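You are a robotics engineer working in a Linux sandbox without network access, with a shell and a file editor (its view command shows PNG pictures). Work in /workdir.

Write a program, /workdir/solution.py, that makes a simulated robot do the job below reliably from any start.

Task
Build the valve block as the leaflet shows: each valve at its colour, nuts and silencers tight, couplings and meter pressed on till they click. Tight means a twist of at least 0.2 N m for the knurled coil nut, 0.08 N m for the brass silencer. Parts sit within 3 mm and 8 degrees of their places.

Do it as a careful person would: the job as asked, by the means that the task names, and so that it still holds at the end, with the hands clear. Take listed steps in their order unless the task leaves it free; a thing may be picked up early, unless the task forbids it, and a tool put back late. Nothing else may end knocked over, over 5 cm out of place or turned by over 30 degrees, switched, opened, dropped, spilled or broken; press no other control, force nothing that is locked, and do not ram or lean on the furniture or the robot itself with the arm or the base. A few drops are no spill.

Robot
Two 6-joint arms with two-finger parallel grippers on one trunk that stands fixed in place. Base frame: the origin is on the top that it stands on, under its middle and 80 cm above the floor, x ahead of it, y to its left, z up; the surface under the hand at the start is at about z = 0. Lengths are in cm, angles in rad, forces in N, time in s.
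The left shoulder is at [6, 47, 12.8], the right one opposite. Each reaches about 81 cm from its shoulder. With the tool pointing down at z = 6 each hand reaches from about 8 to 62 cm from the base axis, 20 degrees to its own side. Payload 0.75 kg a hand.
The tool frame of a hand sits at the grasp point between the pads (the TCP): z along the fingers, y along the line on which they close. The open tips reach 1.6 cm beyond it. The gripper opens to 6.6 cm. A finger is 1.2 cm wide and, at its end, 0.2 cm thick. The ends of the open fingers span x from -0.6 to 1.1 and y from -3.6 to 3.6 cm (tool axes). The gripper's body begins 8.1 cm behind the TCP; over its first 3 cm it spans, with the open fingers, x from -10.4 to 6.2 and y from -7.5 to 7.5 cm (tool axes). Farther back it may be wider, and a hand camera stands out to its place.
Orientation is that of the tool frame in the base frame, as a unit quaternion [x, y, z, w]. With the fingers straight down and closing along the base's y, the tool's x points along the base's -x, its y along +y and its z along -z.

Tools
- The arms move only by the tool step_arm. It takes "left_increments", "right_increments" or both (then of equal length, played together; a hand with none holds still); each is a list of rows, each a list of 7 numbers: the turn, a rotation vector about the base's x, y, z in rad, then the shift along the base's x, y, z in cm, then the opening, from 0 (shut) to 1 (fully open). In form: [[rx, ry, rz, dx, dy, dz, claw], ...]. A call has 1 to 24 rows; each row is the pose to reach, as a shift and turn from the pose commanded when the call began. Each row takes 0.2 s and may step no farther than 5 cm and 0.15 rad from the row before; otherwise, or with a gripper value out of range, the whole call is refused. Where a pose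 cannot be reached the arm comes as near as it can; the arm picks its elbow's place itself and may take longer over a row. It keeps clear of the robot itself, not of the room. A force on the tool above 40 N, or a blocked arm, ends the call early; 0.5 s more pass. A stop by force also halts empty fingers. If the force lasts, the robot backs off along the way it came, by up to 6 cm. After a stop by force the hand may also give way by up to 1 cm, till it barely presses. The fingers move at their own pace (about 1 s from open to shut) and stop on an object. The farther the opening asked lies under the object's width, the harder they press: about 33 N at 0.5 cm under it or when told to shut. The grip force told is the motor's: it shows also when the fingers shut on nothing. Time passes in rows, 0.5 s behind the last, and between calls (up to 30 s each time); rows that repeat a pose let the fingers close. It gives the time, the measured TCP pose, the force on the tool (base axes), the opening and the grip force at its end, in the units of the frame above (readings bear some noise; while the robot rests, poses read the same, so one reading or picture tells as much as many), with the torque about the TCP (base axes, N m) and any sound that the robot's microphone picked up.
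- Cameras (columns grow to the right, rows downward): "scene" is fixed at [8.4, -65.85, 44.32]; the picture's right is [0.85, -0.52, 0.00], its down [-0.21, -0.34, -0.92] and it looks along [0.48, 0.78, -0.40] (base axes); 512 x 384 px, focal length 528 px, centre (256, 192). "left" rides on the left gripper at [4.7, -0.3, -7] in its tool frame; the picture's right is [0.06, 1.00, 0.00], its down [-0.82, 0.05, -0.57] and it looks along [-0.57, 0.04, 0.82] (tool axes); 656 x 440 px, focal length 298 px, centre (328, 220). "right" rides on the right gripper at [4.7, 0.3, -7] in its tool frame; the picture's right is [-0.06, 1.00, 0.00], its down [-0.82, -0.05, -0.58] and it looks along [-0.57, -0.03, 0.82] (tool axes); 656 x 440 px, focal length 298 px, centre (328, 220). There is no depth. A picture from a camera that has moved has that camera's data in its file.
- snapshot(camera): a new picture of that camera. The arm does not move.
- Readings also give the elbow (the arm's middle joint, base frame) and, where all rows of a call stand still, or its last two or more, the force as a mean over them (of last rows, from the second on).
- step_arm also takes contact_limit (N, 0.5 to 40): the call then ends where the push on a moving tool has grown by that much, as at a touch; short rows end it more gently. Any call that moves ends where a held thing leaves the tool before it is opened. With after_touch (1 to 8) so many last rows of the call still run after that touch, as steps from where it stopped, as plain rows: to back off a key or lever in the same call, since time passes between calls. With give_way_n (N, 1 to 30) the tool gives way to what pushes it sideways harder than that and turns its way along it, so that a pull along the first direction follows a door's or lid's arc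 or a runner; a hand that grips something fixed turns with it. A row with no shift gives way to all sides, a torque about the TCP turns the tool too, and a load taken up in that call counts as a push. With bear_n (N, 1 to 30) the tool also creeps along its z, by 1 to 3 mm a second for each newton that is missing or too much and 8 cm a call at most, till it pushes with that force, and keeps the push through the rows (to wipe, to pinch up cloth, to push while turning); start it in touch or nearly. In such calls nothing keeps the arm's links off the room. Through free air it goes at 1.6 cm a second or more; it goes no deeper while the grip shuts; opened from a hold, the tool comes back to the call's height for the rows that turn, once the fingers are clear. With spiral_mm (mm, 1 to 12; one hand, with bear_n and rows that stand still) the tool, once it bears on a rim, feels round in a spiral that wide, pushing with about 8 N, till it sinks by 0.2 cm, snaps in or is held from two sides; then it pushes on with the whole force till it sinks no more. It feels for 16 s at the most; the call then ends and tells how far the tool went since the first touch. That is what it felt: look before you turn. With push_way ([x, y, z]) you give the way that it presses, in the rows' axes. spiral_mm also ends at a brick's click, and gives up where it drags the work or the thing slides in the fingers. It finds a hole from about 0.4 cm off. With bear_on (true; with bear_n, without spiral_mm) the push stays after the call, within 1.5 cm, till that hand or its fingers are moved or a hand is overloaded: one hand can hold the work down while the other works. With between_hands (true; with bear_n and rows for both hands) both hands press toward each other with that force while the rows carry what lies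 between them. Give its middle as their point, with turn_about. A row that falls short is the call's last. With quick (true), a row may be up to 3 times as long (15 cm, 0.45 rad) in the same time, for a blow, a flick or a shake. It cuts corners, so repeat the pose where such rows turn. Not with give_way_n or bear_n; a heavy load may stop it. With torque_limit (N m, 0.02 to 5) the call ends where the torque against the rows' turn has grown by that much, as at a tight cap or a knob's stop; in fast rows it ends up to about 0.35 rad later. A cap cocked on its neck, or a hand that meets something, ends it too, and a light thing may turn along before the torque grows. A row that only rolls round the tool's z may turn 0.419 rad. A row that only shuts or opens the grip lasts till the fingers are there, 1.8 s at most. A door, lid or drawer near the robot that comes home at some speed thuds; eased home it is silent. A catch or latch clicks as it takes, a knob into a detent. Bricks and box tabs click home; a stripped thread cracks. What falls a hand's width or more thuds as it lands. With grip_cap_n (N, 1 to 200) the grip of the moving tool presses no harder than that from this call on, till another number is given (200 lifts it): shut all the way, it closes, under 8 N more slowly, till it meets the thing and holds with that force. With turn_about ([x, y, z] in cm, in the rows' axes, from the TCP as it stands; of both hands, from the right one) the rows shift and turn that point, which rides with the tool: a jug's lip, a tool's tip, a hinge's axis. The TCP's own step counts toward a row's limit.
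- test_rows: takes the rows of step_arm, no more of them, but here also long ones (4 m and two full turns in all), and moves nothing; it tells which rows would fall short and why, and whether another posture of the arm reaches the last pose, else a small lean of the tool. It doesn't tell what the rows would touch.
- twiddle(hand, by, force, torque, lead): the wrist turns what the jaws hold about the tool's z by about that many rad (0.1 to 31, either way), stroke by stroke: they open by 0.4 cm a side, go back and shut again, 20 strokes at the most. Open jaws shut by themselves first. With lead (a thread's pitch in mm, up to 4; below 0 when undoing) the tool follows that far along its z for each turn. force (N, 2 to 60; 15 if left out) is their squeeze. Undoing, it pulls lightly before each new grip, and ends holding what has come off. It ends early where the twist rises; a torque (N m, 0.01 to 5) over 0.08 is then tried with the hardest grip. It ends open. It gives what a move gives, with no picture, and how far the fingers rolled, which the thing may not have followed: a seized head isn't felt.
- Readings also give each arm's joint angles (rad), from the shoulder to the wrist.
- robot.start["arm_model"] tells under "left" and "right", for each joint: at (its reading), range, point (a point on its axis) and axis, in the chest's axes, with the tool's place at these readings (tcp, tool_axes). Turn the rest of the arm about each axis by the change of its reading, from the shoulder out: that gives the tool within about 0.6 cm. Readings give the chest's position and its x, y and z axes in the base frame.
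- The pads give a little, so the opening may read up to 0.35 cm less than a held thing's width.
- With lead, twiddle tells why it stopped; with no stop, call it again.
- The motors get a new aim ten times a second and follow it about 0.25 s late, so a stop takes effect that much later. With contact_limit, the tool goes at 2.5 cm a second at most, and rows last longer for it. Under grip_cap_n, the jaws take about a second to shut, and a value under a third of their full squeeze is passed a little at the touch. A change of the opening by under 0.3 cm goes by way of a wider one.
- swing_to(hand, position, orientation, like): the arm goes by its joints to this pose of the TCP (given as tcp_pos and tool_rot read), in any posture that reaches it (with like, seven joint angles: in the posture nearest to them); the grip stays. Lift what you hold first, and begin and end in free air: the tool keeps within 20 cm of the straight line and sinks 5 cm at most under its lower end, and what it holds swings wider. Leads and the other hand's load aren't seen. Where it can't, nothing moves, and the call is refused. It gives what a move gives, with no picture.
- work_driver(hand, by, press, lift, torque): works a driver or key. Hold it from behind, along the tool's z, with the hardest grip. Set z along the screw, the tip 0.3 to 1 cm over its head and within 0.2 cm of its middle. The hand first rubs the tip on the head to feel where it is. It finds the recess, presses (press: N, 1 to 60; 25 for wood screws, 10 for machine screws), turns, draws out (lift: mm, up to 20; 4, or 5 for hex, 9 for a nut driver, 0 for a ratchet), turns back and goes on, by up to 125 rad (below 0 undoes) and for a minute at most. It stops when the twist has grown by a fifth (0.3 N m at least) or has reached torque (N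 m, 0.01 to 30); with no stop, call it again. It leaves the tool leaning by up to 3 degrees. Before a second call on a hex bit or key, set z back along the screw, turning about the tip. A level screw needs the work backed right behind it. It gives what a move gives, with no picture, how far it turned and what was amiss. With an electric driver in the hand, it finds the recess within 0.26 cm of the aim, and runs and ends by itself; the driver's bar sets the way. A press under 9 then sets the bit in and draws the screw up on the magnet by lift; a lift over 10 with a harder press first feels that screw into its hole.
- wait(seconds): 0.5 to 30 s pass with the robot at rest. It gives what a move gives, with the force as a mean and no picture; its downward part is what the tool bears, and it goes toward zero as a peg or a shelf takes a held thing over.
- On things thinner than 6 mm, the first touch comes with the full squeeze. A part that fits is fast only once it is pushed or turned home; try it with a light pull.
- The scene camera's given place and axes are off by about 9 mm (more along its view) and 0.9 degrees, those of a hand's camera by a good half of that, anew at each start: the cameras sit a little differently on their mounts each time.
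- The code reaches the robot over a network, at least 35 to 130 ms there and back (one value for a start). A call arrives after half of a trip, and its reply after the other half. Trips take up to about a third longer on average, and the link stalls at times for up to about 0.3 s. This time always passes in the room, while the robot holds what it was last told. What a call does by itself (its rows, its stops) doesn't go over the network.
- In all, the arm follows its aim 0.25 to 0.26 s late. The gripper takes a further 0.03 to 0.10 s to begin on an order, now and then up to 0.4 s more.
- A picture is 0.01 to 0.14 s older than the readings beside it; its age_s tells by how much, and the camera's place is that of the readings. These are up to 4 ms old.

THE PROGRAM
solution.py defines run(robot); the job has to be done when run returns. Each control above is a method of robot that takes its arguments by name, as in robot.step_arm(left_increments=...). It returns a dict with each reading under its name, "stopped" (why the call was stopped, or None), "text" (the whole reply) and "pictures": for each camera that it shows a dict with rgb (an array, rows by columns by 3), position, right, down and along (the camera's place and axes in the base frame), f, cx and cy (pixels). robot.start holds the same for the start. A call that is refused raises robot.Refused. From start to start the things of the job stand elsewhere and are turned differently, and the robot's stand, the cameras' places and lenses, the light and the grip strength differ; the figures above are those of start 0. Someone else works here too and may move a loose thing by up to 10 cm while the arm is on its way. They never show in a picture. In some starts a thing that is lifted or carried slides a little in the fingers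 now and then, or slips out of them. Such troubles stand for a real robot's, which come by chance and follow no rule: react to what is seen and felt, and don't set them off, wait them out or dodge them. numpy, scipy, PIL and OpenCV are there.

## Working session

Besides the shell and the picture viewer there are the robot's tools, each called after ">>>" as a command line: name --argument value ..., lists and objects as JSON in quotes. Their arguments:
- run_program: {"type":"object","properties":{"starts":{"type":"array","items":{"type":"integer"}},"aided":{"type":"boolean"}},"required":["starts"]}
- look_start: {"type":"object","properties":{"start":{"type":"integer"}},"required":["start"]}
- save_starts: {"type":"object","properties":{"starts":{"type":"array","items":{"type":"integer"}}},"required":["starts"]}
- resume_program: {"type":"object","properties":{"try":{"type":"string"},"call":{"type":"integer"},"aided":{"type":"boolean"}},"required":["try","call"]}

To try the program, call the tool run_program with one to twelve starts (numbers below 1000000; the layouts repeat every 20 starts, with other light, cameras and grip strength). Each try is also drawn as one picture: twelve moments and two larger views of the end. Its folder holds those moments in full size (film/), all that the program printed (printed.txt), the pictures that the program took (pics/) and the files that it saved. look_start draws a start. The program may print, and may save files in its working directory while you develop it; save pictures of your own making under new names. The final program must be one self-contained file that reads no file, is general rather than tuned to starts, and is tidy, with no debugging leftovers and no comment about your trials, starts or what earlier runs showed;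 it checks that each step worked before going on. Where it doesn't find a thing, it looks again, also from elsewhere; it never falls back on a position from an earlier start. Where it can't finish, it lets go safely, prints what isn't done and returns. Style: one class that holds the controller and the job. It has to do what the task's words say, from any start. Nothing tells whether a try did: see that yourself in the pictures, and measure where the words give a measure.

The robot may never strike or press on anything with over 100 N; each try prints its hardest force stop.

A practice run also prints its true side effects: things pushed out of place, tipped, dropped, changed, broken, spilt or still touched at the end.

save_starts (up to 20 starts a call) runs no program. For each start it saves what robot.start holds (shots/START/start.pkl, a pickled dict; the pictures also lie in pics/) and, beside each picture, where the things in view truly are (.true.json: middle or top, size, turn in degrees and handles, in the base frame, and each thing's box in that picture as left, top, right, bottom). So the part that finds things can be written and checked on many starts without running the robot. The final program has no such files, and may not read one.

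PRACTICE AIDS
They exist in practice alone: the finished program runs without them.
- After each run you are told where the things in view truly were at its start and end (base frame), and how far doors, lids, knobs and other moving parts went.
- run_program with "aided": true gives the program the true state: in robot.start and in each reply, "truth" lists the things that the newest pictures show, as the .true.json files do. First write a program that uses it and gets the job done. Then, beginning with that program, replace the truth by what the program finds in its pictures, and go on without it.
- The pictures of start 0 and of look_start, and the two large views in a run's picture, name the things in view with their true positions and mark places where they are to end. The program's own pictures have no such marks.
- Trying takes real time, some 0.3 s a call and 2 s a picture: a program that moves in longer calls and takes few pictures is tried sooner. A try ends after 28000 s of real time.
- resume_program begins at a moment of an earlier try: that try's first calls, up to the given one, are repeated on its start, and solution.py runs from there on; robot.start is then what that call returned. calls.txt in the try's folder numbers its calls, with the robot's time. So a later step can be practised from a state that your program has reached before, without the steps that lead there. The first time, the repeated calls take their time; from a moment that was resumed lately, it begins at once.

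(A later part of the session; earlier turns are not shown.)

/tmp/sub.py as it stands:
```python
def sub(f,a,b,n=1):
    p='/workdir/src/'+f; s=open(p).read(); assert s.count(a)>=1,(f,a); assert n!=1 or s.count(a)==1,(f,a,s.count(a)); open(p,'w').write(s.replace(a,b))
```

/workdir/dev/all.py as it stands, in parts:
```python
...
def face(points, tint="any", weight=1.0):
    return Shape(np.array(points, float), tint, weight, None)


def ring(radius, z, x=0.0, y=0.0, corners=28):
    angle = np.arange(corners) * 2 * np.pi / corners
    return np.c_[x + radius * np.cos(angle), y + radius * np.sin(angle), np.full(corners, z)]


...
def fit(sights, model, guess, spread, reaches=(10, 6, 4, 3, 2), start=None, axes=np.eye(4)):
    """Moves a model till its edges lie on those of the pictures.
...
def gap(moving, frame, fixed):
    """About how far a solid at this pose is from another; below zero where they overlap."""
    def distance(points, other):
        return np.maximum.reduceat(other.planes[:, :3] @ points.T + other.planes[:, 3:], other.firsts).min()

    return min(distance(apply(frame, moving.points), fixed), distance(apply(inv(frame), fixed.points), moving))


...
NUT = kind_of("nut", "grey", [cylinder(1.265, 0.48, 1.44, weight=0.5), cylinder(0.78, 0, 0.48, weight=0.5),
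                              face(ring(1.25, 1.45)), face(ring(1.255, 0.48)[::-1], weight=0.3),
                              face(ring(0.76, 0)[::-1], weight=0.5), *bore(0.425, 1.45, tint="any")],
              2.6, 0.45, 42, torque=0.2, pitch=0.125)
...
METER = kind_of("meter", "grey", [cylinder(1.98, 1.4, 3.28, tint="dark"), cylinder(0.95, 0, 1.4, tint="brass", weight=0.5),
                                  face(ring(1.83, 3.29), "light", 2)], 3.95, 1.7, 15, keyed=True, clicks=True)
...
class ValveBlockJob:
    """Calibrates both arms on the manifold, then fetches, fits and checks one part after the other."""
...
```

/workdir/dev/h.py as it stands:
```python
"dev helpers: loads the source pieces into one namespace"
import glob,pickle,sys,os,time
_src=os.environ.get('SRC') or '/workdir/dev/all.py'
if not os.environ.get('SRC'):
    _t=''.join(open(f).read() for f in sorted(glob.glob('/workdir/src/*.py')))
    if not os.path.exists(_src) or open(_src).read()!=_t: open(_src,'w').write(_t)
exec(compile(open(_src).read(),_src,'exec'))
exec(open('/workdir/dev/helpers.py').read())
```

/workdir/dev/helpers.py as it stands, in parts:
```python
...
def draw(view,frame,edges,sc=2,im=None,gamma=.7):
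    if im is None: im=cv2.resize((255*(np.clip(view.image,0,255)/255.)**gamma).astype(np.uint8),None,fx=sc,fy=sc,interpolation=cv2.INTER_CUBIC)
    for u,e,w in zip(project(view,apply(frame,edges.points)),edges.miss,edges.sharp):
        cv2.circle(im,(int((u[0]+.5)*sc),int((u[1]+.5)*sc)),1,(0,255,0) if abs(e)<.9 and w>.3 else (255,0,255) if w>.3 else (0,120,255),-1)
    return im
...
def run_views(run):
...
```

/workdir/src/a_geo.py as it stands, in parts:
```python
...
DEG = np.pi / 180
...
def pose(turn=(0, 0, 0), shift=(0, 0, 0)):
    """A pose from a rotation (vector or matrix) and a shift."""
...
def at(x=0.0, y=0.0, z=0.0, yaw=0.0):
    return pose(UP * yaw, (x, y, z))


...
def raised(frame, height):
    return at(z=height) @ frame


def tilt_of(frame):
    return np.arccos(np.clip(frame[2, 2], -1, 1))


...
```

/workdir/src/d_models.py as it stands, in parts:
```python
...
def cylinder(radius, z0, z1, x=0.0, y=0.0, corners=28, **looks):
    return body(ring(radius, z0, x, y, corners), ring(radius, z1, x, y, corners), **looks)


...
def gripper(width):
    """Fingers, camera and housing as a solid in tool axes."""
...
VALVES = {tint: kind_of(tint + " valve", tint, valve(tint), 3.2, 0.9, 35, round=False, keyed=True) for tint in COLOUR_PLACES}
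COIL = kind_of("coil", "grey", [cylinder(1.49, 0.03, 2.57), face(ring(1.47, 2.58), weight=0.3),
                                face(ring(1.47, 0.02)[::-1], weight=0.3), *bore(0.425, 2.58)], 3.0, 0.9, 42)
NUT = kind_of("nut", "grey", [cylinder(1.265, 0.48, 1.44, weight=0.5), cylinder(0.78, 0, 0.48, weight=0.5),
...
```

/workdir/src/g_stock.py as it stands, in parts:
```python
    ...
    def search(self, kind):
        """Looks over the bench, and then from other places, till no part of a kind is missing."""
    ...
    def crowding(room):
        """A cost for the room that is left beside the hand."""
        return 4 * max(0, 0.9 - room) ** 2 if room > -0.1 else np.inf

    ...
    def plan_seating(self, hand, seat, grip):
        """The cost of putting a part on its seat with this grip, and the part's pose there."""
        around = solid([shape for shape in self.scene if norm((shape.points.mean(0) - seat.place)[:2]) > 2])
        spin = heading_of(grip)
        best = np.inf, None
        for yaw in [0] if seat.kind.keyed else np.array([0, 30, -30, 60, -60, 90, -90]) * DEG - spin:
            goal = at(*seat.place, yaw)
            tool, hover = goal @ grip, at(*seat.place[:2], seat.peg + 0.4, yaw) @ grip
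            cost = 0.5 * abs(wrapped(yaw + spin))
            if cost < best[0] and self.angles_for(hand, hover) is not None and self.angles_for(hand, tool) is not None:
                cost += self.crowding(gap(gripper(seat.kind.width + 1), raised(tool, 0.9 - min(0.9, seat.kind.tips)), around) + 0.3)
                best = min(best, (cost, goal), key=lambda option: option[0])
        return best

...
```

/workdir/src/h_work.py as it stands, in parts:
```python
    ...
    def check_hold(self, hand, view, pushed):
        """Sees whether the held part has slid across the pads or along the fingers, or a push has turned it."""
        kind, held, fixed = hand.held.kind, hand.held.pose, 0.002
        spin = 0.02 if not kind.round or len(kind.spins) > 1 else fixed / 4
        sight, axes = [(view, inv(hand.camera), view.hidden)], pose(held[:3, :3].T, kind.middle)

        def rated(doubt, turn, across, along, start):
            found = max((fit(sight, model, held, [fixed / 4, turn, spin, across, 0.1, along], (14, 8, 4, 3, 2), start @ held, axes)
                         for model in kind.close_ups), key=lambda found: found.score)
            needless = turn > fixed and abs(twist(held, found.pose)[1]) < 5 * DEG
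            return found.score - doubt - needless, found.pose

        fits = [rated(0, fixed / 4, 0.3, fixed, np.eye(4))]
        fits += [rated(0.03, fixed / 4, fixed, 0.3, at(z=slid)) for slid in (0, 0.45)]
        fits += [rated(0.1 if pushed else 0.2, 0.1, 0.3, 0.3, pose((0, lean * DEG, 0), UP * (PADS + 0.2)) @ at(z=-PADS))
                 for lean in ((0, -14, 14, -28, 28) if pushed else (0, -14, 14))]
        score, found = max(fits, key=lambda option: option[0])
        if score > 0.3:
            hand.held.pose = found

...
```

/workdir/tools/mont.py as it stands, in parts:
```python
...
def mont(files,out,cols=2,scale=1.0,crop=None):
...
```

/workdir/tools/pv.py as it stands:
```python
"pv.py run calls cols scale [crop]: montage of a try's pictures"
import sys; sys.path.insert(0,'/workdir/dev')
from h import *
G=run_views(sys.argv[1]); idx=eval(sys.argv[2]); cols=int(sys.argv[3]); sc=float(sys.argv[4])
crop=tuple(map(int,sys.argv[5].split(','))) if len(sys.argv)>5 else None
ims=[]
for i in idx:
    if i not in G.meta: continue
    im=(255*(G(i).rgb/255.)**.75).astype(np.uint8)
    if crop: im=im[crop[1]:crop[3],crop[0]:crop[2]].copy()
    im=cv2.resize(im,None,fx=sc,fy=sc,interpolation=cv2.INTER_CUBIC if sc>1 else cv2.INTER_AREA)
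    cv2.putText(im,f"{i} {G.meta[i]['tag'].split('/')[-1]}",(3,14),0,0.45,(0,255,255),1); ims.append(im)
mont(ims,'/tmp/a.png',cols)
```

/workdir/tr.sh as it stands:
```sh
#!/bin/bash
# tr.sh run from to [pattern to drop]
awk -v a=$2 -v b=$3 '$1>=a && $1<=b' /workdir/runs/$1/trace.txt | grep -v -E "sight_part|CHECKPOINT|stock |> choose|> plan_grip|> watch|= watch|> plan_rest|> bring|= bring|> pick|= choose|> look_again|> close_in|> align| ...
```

```bash
cd /workdir; cat > /tmp/e4.py <<'E'
exec(open('/tmp/sub.py').read())
sub('g_stock.py','''                cost += self.crowding(gap(gripper(seat.kind.width + 1), raised(tool, 0.9 - min(0.9, seat.kind.tips)), around) + 0.3)
''','''                room = gap(gripper(seat.kind.width + 1), raised(tool, max(0, 0.9 - seat.kind.tips)), around)
                cost += self.crowding(room + (-0.6 if seat.kind is METER else 0.3))
''')
E
python /tmp/e4.py; python tools/hz.py nut
```

```text
nut 128 now: mean -0.00 sd 0.12 max 0.37 free: mean 0.04 sd 0.14 max 1.07 corr 0.44
('501', 'l') +0.37/+1.00 +0.29/+1.11 -0.23/-0.07 -0.21/-0.06 -0.21/-0.05 -0.23/-0.07 -0.20/-0.03 -0.20/-0.03 -0.22/-0.12
('501', 'r') -0.28/-0.01 -0.23/+0.03 -0.17/-0.03 -0.19/+0.02 -0.14/+0.07
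('504', 'r') -0.12/+0.06 -0.05/+0.10 -0.10/+0.04 +0.06/+0.07 +0.07/+0.05 +0.02/-0.02 -0.21/+0.03 -0.16/+0.08 -0.18/+0.03
('507', 'l') -0.06/-0.03 +0.05/+0.04 +0.02/-0.01
('507', 'r') -0.08/+0.06 -0.10/+0.03 -0.08/+0.00 -0.03/+0.02 -0.03/+0.03 +0.04/+0.10
('509', 'l') +0.08/+0.08 +0.09/+0.10 +0.04/+0.02
('509', 'r') +0.08/+0.08 +0.03/+0.01 +0.09/+0.07 +0.08/+0.06 +0.05/+0.01 +0.00/-0.01 +0.07/+0.06 +0.04/+0.04
('510', 'r') +0.01/+0.13 +0.02/+0.10 -0.03/+0.07 +0.00/+0.08 -0.12/+0.00 -0.05/+0.07 -0.09/+0.01 -0.17/+0.06 -0.17/+0.06 -0.15/+0.05
('512', 'r') +0.12/+0.08 +0.04/+0.00 +0.05/-0.00 +0.09/-0.01 +0.12/+0.02 +0.12/+0.01 +0.10/-0.01 +0.16/+0.04 +0.08/+0.07 +0.03/+0.01 +0.02/-0.02 +0.09/+0.02 +0.13/
('513', 'l') -0.09/+0.03 -0.08/+0.04 -0.11/-0.05
('513', 'r') -0.08/+0.03 -0.01/+0.10 -0.07/+0.02 -0.06/+0.06 -0.10/+0.01 -0.01/+0.10
('514', 'r') +0.18/+0.12 +0.13/+0.08 +0.20/+0.09 +0.17/+0.06 +0.14/+0.02 +0.06/+0.01 +0.05/+0.01 +0.05/-0.13 +0.05/-0.12 +0.09/-0.01 +0.12/+0.02 +0.12/+0.01 +0.10/
('515', 'l') +0.10/+0.09 +0.10/+0.12 +0.06/+0.07 +0.01/+0.02 +0.00/-0.02 -0.01/-0.07
('515', 'r') +0.04/+0.04 +0.08/+0.10 +0.00/-0.00
('516', 'l') +0.08/+0.11 +0.09/+0.08 +0.04/+0.01 -0.15/-0.01 +0.03/+0.03 -0.05/-0.03
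('516', 'r') -0.07/+0.06 -0.11/+0.01 -0.14/-0.03 -0.14/-0.02 -0.10/+0.02 -0.14/-0.05
('517', 'r') -0.02/-0.00 -0.01/+0.01 -0.01/-0.05 +0.02/+0.02 -0.02/-0.03 -0.02/-0.05 +0.09/+0.05 +0.10/+0.06 +0.05/-0.03
('518', 'l') -0.09/+0.05 -0.11/+0.03 -0.12/+0.03 +0.04/+0.05 +0.05/+0.03 +0.01/-0.03
('518', 'r') +0.32/+0.12 +0.21/+0.02 +0.26/+0.00
```

```bash
cd /workdir; cat > /tmp/e5.py <<'E'
exec(open('/tmp/sub.py').read())
sub('h_work.py','''        fits = [rated(0, fixed / 4, 0.3, fixed, np.eye(4))]
        fits += [rated(0.03, fixed / 4, fixed, 0.3, at(z=slid)) for slid in (0, 0.45)]
''','''        if kind is NUT:
            fits = [rated(0, fixed / 4, 0.3, 0.3, at(x, 0, z)) for x, z in ((0, 0), (0, 0.45), (-0.2, 0.4), (0.2, -0.4))]
        else:
            fits = [rated(0, fixed / 4, 0.3, fixed, np.eye(4))]
            fits += [rated(0.03, fixed / 4, fixed, 0.3, at(z=slid)) for slid in (0, 0.45)]
''')
sub('h_work.py','''        """Sees whether the held part has slid across the pads or along the fingers, or a push has turned it."""''','''        """Sees whether the held part has slid across the pads or along the fingers, or a push has turned it.

        The nut's rim shows so sharply that its size tells both at once.
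        """''')
s=open('/workdir/tools/hz.py').read()
i=s.index("        f=max(");j=s.index("        true=")
s=s[:i]+"""        h=SimpleNamespace(camera=v.eye,held=SimpleNamespace(kind=k,pose=held)); ValveBlockJob.check_hold(None,h,v,'feel' in G.meta[n]['tag']); f=SimpleNamespace(pose=h.held.pose,score=tilt_of(h.held.pose)/DEG)
        if f.score<175: print('askew',run,n,f.score)
"""+s[j:]
open('/workdir/tools/hz2.py','w').write(s)
E
python /tmp/e5.py; python tools/hz2.py nut | cut -c1-120
```

```text
nut 128 now: mean -0.00 sd 0.12 max 0.37 free: mean 0.01 sd 0.12 max 0.88 corr -0.17
('501', 'l') +0.37/-0.85 +0.29/-0.87 -0.23/-0.07 -0.21/-0.06 -0.21/-0.05 -0.23/-0.08 -0.20/-0.03 -0.20/-0.03 -0.22/-0.12
('501', 'r') -0.28/-0.01 -0.23/+0.03 -0.17/-0.03 -0.19/+0.01 -0.14/+0.07
('504', 'r') -0.12/+0.06 -0.05/+0.10 -0.10/+0.04 +0.06/+0.06 +0.07/+0.05 +0.02/-0.02 -0.21/+0.03 -0.16/+0.08 -0.18/+0.02
('507', 'l') -0.06/-0.03 +0.05/+0.04 +0.02/-0.01
('507', 'r') -0.08/+0.06 -0.10/+0.03 -0.08/+0.00 -0.03/+0.01 -0.03/+0.03 +0.04/+0.10
('509', 'l') +0.08/+0.08 +0.09/+0.09 +0.04/+0.02
('509', 'r') +0.08/+0.08 +0.03/+0.01 +0.09/+0.07 +0.08/+0.06 +0.05/+0.01 +0.00/-0.01 +0.07/+0.06 +0.04/+0.04
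('510', 'r') +0.01/+0.13 +0.02/+0.10 -0.03/+0.07 +0.00/+0.08 -0.12/-0.00 -0.05/+0.07 -0.09/+0.00 -0.17/+0.06 -0.17/+0.06
('512', 'r') +0.12/+0.08 +0.04/+0.00 +0.05/-0.00 +0.09/-0.01 +0.12/+0.02 +0.12/+0.01 +0.10/-0.01 +0.16/+0.04 +0.08/+0.07
('513', 'l') -0.09/+0.03 -0.08/+0.04 -0.11/-0.05
('513', 'r') -0.08/+0.02 -0.01/+0.10 -0.07/+0.02 -0.06/+0.05 -0.10/+0.01 -0.01/+0.10
('514', 'r') +0.18/+0.12 +0.13/+0.08 +0.20/+0.09 +0.17/+0.06 +0.14/+0.02 +0.06/+0.01 +0.05/+0.01 +0.05/-0.12 +0.05/-0.11
('515', 'l') +0.10/+0.09 +0.10/+0.11 +0.06/+0.06 +0.01/+0.03 +0.00/-0.02 -0.01/-0.07
('515', 'r') +0.04/+0.04 +0.08/+0.10 +0.00/-0.00
('516', 'l') +0.08/+0.11 +0.09/+0.08 +0.04/+0.02 -0.15/-0.01 +0.03/+0.03 -0.05/-0.03
('516', 'r') -0.07/+0.05 -0.11/+0.01 -0.14/-0.03 -0.14/-0.02 -0.10/+0.02 -0.14/-0.05
('517', 'r') -0.02/-0.00 -0.01/+0.01 -0.01/-0.05 +0.02/+0.02 -0.02/-0.03 -0.02/-0.05 +0.09/+0.05 +0.10/+0.06 +0.05/-0.03
('518', 'l') -0.09/+0.05 -0.11/+0.03 -0.12/+0.03 +0.04/+0.05 +0.05/+0.03 +0.01/-0.02
('518', 'r') +0.32/+0.11 +0.21/+0.02 +0.26/+0.01
```

```bash
cd /workdir; grep -n "held" runs/020_start501/trace.txt | awk '$2>400 && $2<470' | sed -E 's/ +/ /g' | cut -c1-170 | head; cat > /tmp/t5.py <<'E'
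exec(open('/workdir/dev/h.py').read())
G=run_views('020_start501'); ims=[]
ns=[n for n,m in G.meta.items() if m['held'] and m['held'][0]=='nut' and 'put_down' not in m['tag']][:4]; print(ns)
for n in ns:
    v=G(n); held=G.meta[n]['held'][1]; axes=pose(held[:3,:3].T,NUT.middle)
    F=[fit([(v,inv(v.eye),v.hidden)],NUT.model,held,[.0005,.0005,.0005,.3,.1,.3],(14,8,4,3,2),at(x,0,z)@held,axes) for x,z in((0,0),(0,.45),(-.2,.4),(.2,-.4),(0,-.45))]
    print(n,held[:3,3],[(f.pose[:3,3].round(2),round(f.score,2)) for f in F]); f=max(F,key=lambda f:f.score)
    ims.append(draw(v,inv(v.eye)@f.pose,f.edges[0],3)[350:850,750:1300])
mont(ims,'/tmp/a.png',4)
E
python /tmp/t5.py
```

```text
1083: 411 566.7 held <0.13 0.00 1.89 y-15 t0.0> part at <0.31 5.78 9.82 y15 t0.8> drift [ 0.09 -0.01 0.04] TRUE [35.4, 5.9, 15.4] y22.0 t1 foot 10.20
1092: 417 572.1 held <0.13 0.00 1.89 y-15 t0.0> part at <-0.10 6.03 7.53 y15 t0.1> drift [-0.03 0.03 -0. ] TRUE [35.0, 6.1, 13.1] y21.0 t0 foot 7.90
1099: 421 577.1 held <0.13 0.00 1.89 y-15 t0.0> part at <0.06 5.98 6.71 y15 t0.4> drift [-0.05 0.03 -0.04] TRUE [35.2, 6.1, 12.3] y20.0 t3 foot 7.00
[411, 417, 421, 512]
411 [0.13 0.   1.89] [(array([-0.02,  0.01,  2.5 ]), np.float64(0.39)), (array([-0.02,  0.01,  2.51]), np.float64(0.39)), (array([-0.02,  0.01,  2.51]), np.float64(0.39)), (array([0.69, 0.03, 0.69]), np.float64(0.37)), (array([-0.07,  0.02,  1.56]), np.float64(0.68))]
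417 [0.13 0.   1.89] [(array([-0.02,  0.01,  2.5 ]), np.float64(0.35)), (array([-0.02,  0.01,  2.5 ]), np.float64(0.36)), (array([-0.02,  0.01,  2.5 ]), np.float64(0.35)), (array([ 0.69, -0.01,  0.67]), np.float64(0.45)), (array([-0.06,  0.02,  1.53]), np.float64(0.73))]
421 [0.13 0.   1.89] [(array([-0.06,  0.  ,  2.58]), np.float64(0.29)), (array([-0.06,  0.01,  2.59]), np.float64(0.29)), (array([-0.06,  0.01,  2.59]), np.float64(0.28)), (array([0.65, 0.  , 0.73]), np.float64(0.48)), (array([-0.04,  0.01,  1.51]), np.float64(0.82))]
512 [0.12 0.   1.92] [(array([-0.02,  0.  ,  1.9 ]), np.float64(0.72)), (array([-0.01,  0.01,  2.92]), np.float64(0.36)), (array([-0.02,  0.  ,  1.9 ]), np.float64(0.73)), (array([-0.02,  0.  ,  1.9 ]), np.float64(0.73)), (array([-0.02,  0.  ,  1.9 ]), np.float64(0.73))]
```

View /tmp/a.png

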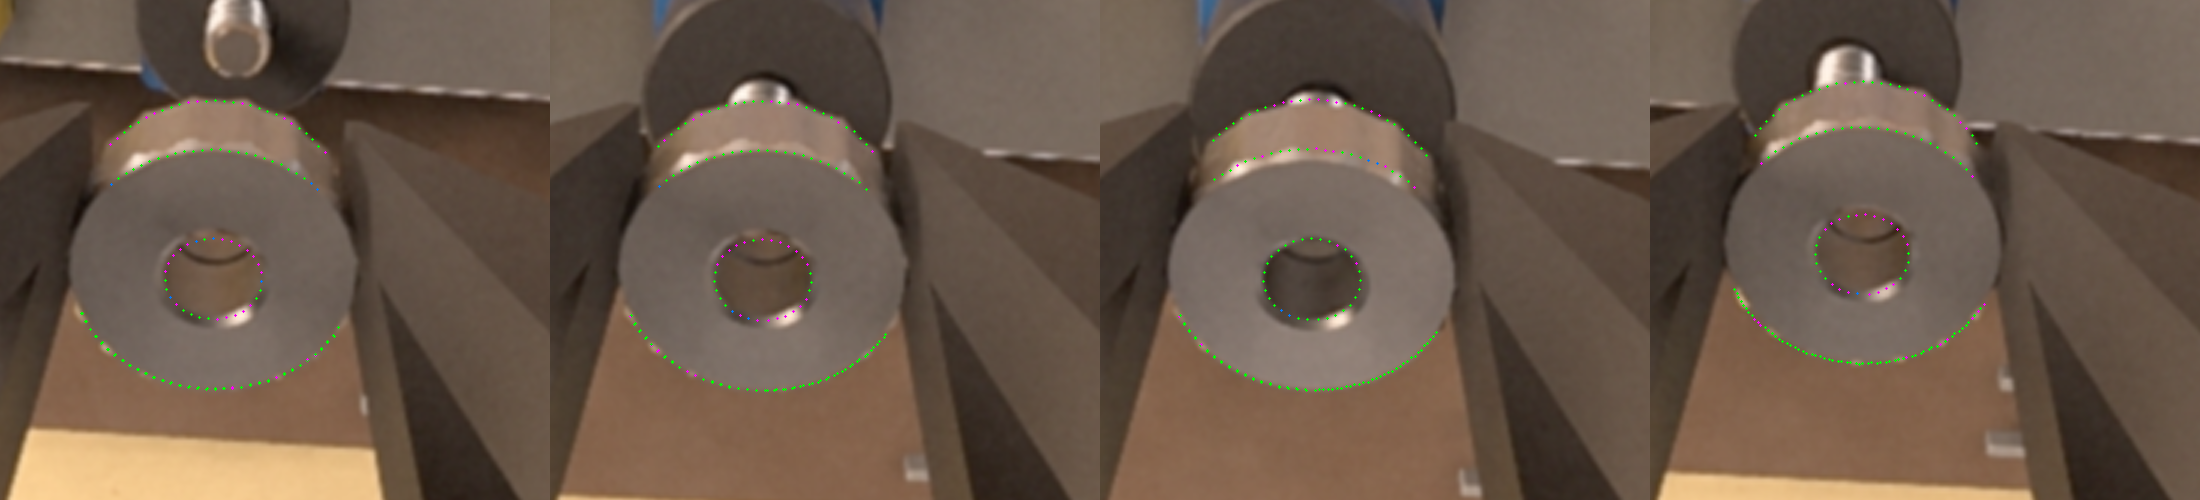

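```bash
cd /workdir; cat > /tmp/e6.py <<'E'
exec(open('/tmp/sub.py').read())
sub('h_work.py','''at(x, 0, z)) for x, z in ((0, 0), (0, 0.45), (-0.2, 0.4), (0.2, -0.4))]''','''at(z=slid)) for slid in (0, -0.3, 0.3, -0.6, 0.6)]''')
sub('h_work.py','''for slid in (0, 0.45)]''','''for slid in (0, -0.4, 0.45)]''')
E
python /tmp/e6.py; python tools/hz2.py nut,gasket,"blue valve","red valve","yellow valve",coil,coupling | grep -v "^(" | cut -c1-120; python tools/lint.py | grep -E "no attr|no call|never used"
```

```text
nut 128 now: mean -0.00 sd 0.12 max 0.37 free: mean 0.02 sd 0.05 max 0.21 corr 0.3
gasket 197 now: mean -0.01 sd 0.07 max 0.22 free: mean -0.01 sd 0.07 max 0.21 corr 1.0
blue valve 65 now: mean -0.07 sd 0.14 max 0.72 free: mean -0.07 sd 0.14 max 0.65 corr 1.0
red valve 66 now: mean -0.01 sd 0.08 max 0.19 free: mean -0.01 sd 0.07 max 0.20 corr 1.0
yellow valve 57 now: mean -0.02 sd 0.05 max 0.12 free: mean -0.02 sd 0.05 max 0.12 corr 1.0
coil 144 now: mean -0.00 sd 0.06 max 0.20 free: mean -0.00 sd 0.06 max 0.21 corr 1.0
coupling 126 now: mean 0.03 sd 0.07 max 0.22 free: mean 0.03 sd 0.07 max 0.19 corr 1.0
```

```bash
cd /workdir; for r in runs/020_*; do grep -E "held .*TRUE" $r/trace.txt | sed -E 's/ +/ /g' | python3 -c "
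import sys,re
for l in sys.stdin:
    m=re.search(r'part at <(\S+) (\S+) (\S+) .*foot (\S+)',l)
    if abs(float(m[3])-float(m[4]))>.45 and abs(float(m[3])-float(m[4]))<1.2 and float(m[3])<9.5 and float(m[1])>-5.5 and abs(float(m[1]))<2: print('$r'[-3:],l.strip()[:170])
"; done | head -20
```

```text
513 162 229.1 held <0.56 0.07 2.37 y-0 t0.0> part at <-0.32 5.80 8.52 y1 t1.6> drift [-0.04 0.02 0.08] TRUE [29.8, 5.7, 13.7] y-89.0 t2 foot 7.80
513 273 377.5 held <-0.08 -0.01 2.17 y-30 t18.2> part at <0.51 5.76 8.80 y30 t18.8> drift [-0.06 0.03 0.08] TRUE [30.2, 5.7, 14.5] y167.0 t17 foot 8.30
```

```bash
cd /workdir; ./tr.sh 020_start513 152 175 "step" | head -24; python tools/pv.py 020_start513 "[158,159,162,163,164,165,166,167,168,169,170]" 4 1 200,60,520,330
```

```text
 158 220.9 note close 0.92 <-2.58 19.05 -2.20 y-103 t1.4>
 159 222.3 = close_in {kind=blue valve pose=<0.28 0.00 2.37 y0 t0.0> width=3.09} 
 160 224.2 = pick (left, True) 
 160 224.2 > start_on_peg left blue valve@(0, 6.0, 0.6)
 162 229.1 held <0.56 0.07 2.37 y-0 t0.0> part at <-0.32 5.80 8.52 y1 t1.6> drift [-0.04 0.02 0.08] TRUE [29.8, 5.7, 13.7] y-89.0 t2 foot 7.80
 168 234.7 held <0.57 0.01 2.88 y1 t0.0> part at <0.08 5.83 7.23 y-1 t0.6> drift [-0.03 0.04 0.03] TRUE [30.2, 5.8, 12.9] y-90.0 t0 foot 7.10
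 172 238.2 held <0.57 0.01 2.88 y1 t0.0> part at <-0.16 6.10 7.05 y-0 t0.7> drift [-0.01 -0.02 -0.01] TRUE [30.0, 6.1, 12.7] y-89.0 t1 foot 6.90
 174 239.6 held <0.57 0.01 2.88 y1 t0.0> part at <-0.00 6.06 7.19 y0 t0.3> drift [ 0.01 -0.01 0. ] TRUE [30.1, 6.0, 12.9] y-89.0 t1 foot 7.00
 174 239.6 > feel_for_peg left blue valve@(0, 6.0, 0.6) <0.00 6.00 7.42 y0 t0.0> 4
```

View /tmp/a.png

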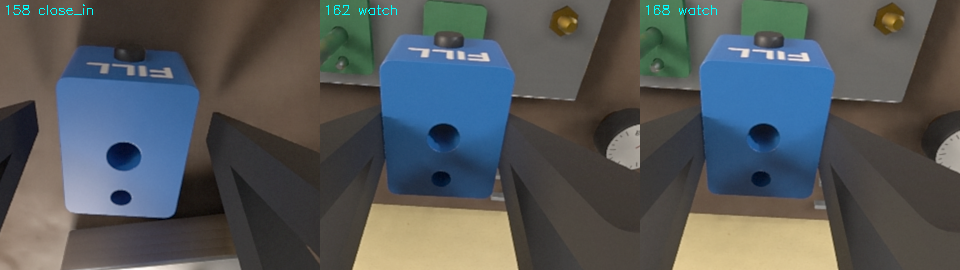

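```bash
cd /workdir; cat > /tmp/e7.py <<'E'
exec(open('/tmp/sub.py').read())
sub('h_work.py','''        if kind is NUT:
            fits = [rated(0, fixed / 4, 0.3, 0.3, at(z=slid)) for slid in (0, -0.3, 0.3, -0.6, 0.6)]''','''        if kind.width > 2:
            fits = [rated(0, fixed / 4, 0.3, 0.3, at(z=slid)) for slid in (0, -0.3, 0.3, -0.6, 0.6, 0.9)]''')
sub('h_work.py','''The nut's rim shows so sharply that its size tells both at once.''','''A large part shows both slides at once, by its size; a small one is taken to have slid one way only.''')
sub('d_models.py','''[cylinder(1.49, 0.03, 2.57), face(ring(1.47, 2.58), weight=0.3),
                                face(ring(1.47, 0.02)''','''[cylinder(1.48, 0.03, 2.57), face(ring(1.46, 2.58), weight=0.3),
                                face(ring(1.46, 0.02)''')
E
python /tmp/e7.py; python tools/hz2.py gasket,"blue valve","red valve","yellow valve",coil | grep -v "^(" | cut -c1-120
cat > /tmp/t6.py <<'E'
exec(open('/workdir/dev/h.py').read())
import time
for run in sorted(r.split('/')[-1] for r in glob.glob('/workdir/runs/020_*')):
    G=run_views(run); out=[]
    for n,m in G.meta.items():
        if m['held'] and m['held'][0]=='meter':
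            v=G(n); held=m['held'][1]; h=SimpleNamespace(camera=v.eye,held=SimpleNamespace(kind=METER,pose=held)); t=time.time(); ValveBlockJob.check_hold(None,h,v,'feel' in m['tag']); t=time.time()-t
            d=(h.held.pose-held)[:3,3]; out.append(f'{d[0]:+.2f}/{d[2]:+.2f}')
    print(run[-3:],*out,round(t,2))
E
python /tmp/t6.py
```

```text
gasket 197 now: mean -0.01 sd 0.07 max 0.22 free: mean 0.01 sd 0.05 max 0.16 corr 0.75
blue valve 65 now: mean -0.07 sd 0.14 max 0.72 free: mean -0.00 sd 0.05 max 0.10 corr 0.55
red valve 66 now: mean -0.01 sd 0.08 max 0.19 free: mean -0.01 sd 0.04 max 0.10 corr 0.62
yellow valve 57 now: mean -0.02 sd 0.05 max 0.12 free: mean -0.02 sd 0.04 max 0.08 corr 0.61
coil 144 now: mean -0.00 sd 0.06 max 0.20 free: mean 0.03 sd 0.05 max 0.14 corr 0.55
501 -0.11/+0.20 -0.06/+0.20 -0.06/+0.07 -0.02/+0.07 0.15
504 -0.03/-0.02 +0.01/-0.02 +0.01/-0.02 +0.01/-0.02 0.39
507 0.39
509 -0.08/+0.16 -0.08/+0.07 -0.03/+0.07 -0.03/+0.04 0.35
510 -0.08/+0.05 -0.02/+0.04 -0.02/+0.04 -0.02/+0.04 -0.01/+0.03 -0.01/+0.03 -0.02/+0.03 -0.01/+0.03 0.4
512 -0.08/+0.17 -0.07/+0.08 -0.03/+0.07 -0.03/+0.04 0.4
513 0.4
514 -0.19/+0.12 -0.05/+0.12 -0.04/+0.05 -0.03/+0.05 -0.03/+0.04 -0.02/+0.04 -0.02/+0.04 0.43
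515 -0.10/+0.16 -0.04/+0.15 -0.04/+0.05 -0.02/+0.05 -0.02/+0.02 0.37
516 -0.01/+0.04 -0.01/+0.03 -0.02/+0.03 -0.01/+0.03 -0.01/+0.03 -0.01/+0.02 0.39
517 -0.04/+0.09 -0.04/+0.05 -0.02/+0.04 -0.02/+0.04 -0.02/+0.04 0.32
518 -0.10/+0.04 -0.01/+0.03 -0.01/+0.03 -0.01/+0.02 0.38
```

```bash
cd /workdir; grep -n "note(" src/*.py; awk 'length>120{print FILENAME":"FNR": "$0}' src/*.py | sed 's/src\///'; cat tools/lint.py | head -30; python -m pyflakes --version 2>&1 | head -1
```

```text
src/f_job.py:52:    def note(self, *things):
src/h_work.py:15:            self.note("close", found.score, found.pose)
src/h_work.py:323:        self.note("inspect", found.score, found.pose)
d_models.py:39:     return SimpleNamespace(points=np.vstack([corners_of(bodies), extra]), planes=np.vstack([shape.planes for shape in bodies]),
d_models.py:83:     return SimpleNamespace(name=name, hue=hue, model=model, close_ups=close_ups, width=width, tips=tips, steady=steady * DEG,
d_models.py:84:                            torque=torque, pitch=pitch, corners=corners, middle=UP * corners[:, 2].max() / 2, solid=solid(model),
d_models.py:90: VALVES = {tint: kind_of(tint + " valve", tint, valve(tint), 3.2, 0.9, 35, round=False, keyed=True) for tint in COLOUR_PLACES}
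d_models.py:103: METER = kind_of("meter", "grey", [cylinder(1.98, 1.4, 3.28, tint="dark"), cylinder(0.95, 0, 1.4, tint="brass", weight=0.5),
e_find.py:50:         found = max(found, *(from_start(at(*start)) for start in ring(0.9, 0, corners=8)), key=lambda other: other.score)
e_find.py:119:         return [at(yaw=yaw) @ pose(np.array(tilt) * DEG) for tilt in tilts for yaw in np.arange(count) * 2 * np.pi / count]
e_find.py:124:     return standing, turned(8, (0, 22, 0)) + turned(20, (0, 50, 0), (0, 90, 0)) + turned(1, (0, 180, 0)) * (kind.width > 2)
e_find.py:168:     patch = SimpleNamespace(image=pixels, focal=view.focal * 10 / scale, centre=(view.centre - pixels[0, 0]) * 10 / scale)
e_find.py:208:             other = best_of([(middle @ nudge @ inv(middle) @ best.pose, level) for nudge in nudges for level in levels], 0.3, 5)
e_find.py:214:     likely, unlikely = ([(at(*spot) @ turn @ patch, level) for turn in turns for level in levels] for turns in attitudes(kind))
e_find.py:226:     """The fit of a part that still lies as it is known to, or None. Here edges do without the hue, which glare can spoil."""
f_job.py:92:         angles = posture(hand.arm, leaned(hand.arm, inv(self.base) @ tool @ inv(pose(hand.errors[6:9], hand.errors[9:]))))
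f_job.py:96:         return angles if np.all(np.abs(angles - hand.arm.limits.mean(1)) < np.ptp(hand.arm.limits, 1) / 2 - 0.06) else None
f_job.py:223:         distinct = [goal for goal, after in zip(goals, goals[1:]) if min(norm(goal - after), norm(goal - hand.angles)) > 0.01]
g_stock.py:37:         return SimpleNamespace(kind=kind, place=inv(self.base) @ frame, level=found.level, stands=stands, merit=found.merit)
g_stock.py:61:             fits = [(kind, self.sight_part(view, kind, spot, 1.8, thorough=thorough)) for kind, spot, clear in candidates
g_stock.py:92:         return min(parts, key=lambda part: (part.level != BLOCK[4], norm(shoulders - self.middle_of(part), axis=1).min()))
g_stock.py:147:         return hands[:1] + [hand for hand in hands[1:] if stretch(hand.arm, tool) < max(EASY_REACH, stretch(hands[0].arm, tool) + 0.3)]
g_stock.py:200:             if plan.cost >= best.cost or any(self.angles_for(plan.hand, tool @ at(z=-back)) is None for back in (0, STANDOFF)):
g_stock.py:221:         others = np.min([np.full(len(x), 9.0)] + [norm((points - self.middle_of(part))[:, :2], axis=1) - part.kind.width / 2
g_stock.py:223:         costs = 2 * (x < BOARD[0]) + 0.7 * sum((want + margin - room).clip(0) for want, room in ((2, edge), (1.2, block), (3, others)))
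g_stock.py:232:         stances = [(pitch, 2 * abs(lean - pitch) / kind.steady) for pitch in pitches if abs(lean - pitch) <= kind.steady]
g_stock.py:253:             if gap(shape, tool, ground) > -0.2 and all(self.angles_for(hand, raised(tool, up)) is not None for up in (0, 4)):
h_work.py:11:                 found = max((fit_resting(view, kind, at(*start) @ frame @ at(yaw=spin * DEG), level, (14, 8, 4, 3, 2), model)
h_work.py:12:                              for start, spin, model in product(starts, kind.spins, kind.close_ups)), key=lambda found: found.score)
h_work.py:56:         if not self.move(hand, self.reading_for(hand, tool), pace=1, **{"contact_limit": 22} if plan.room < 0.5 else {}):
h_work.py:74:             found = max((fit(sight, model, held, [fixed / 4, turn, spin, across, 0.1, along], (14, 8, 4, 3, 2), start @ held, axes)
h_work.py:115:             area = np.vstack([ring(radius, level, *frame[:2, 3]) for radius in np.linspace(0.3, kind.width / 2 + 0.3, 5)])
h_work.py:174:         over = foot[2] < seat.peg - (0.21 if spiral or seat.kind.torque else 0.3) and norm(foot[:2] - seat.place[:2]) < 0.45
h_work.py:225:         """Slides the held part down its stud and over the dowel. A gasket drops the last bit, unless it has caught there."""
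h_work.py:318:                    and norm((shape.points.mean(0) - seat.place)[:2]) < 7 and shape.points[:, 2].max() > seat.place[2] + 0.1]
h_work.py:321:                     [0.002, 0.002, spin, 0.006, 0.006, 0.3], (6, 4, 2)) for guess, model in product(guesses, kind.close_ups)]
h_work.py:330:         grip = min((self.grip_on(seat.kind, spin) for spin in spins), key=lambda grip: self.plan_seating(hand, seat, grip)[0])
h_work.py:420:         print("Not done: " + ", ".join(seat.kind.name for seat in self.seats) if self.seats else "The valve block is built.")
"undefined globals, unknown self attributes, wrong argument counts, unused names"
import ast,glob,builtins,symtable,re,sys
src=''.join(open(f).read() for f in sorted(glob.glob('/workdir/src/*.py')))
tree=ast.parse(src); ns={}; exec(src,ns)
def walk(t):
    for s in t.get_symbols():
        if s.is_global() and s.is_referenced() and s.get_name() not in ns and not hasattr(builtins,s.get_name()): print('undefined',s.get_name(),'in',t.get_name())
        if t.get_type()=='function' and s.is_local() and not s.is_referenced() and not s.get_name().startswith(('_','.')) and s.get_name()!='self' and not any(s.get_name() in [x.get_name() for x in c.get_symbols()] for c in t.get_children()): print('unused',s.get_name(),'in',t.get_name())
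    for c in t.get_children(): walk(c)
walk(symtable.symtable(src,'s','exec'))
import inspect
C=ns['ValveBlockJob']; st={n.attr for n in ast.walk(tree) if isinstance(n,ast.Attribute) and isinstance(n.ctx,ast.Store)}
for n in ast.walk(tree):
    if isinstance(n,ast.Attribute) and isinstance(n.value,ast.Name) and n.value.id=='self' and not hasattr(C,n.attr) and n.attr not in st: print('no attr',n.attr,n.lineno)
    if isinstance(n,ast.Call) and not any(isinstance(a,ast.Starred) for a in n.args) and all(k.arg for k in n.keywords):
        f=None;extra=0
        if isinstance(n.func,ast.Name) and inspect.isfunction(ns.get(n.func.id)): f=ns[n.func.id]
        if isinstance(n.func,ast.Attribute) and isinstance(n.func.value,ast.Name) and n.func.value.id=='self' and hasattr(C,n.func.attr):
            f=getattr(C,n.func.attr); extra=not isinstance(C.__dict__[n.func.attr],staticmethod)
        if f:
            try: inspect.signature(f).bind(*[0]*(len(n.args)+extra),**{k.arg:0 for k in n.keywords})
            except TypeError as e: print('call',f.__name__,n.lineno,e)
for name in [k for k in ns if not k.startswith('__')]+[k for k in C.__dict__ if not k.startswith('__')]:
    if len(re.findall(r'\b'+name+r'\b',src))<2: print('never used',name)
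print('lines',src.count('\n'),'longest',max(map(len,src.split('\n'))))
python3.13: No module named pyflakes
```

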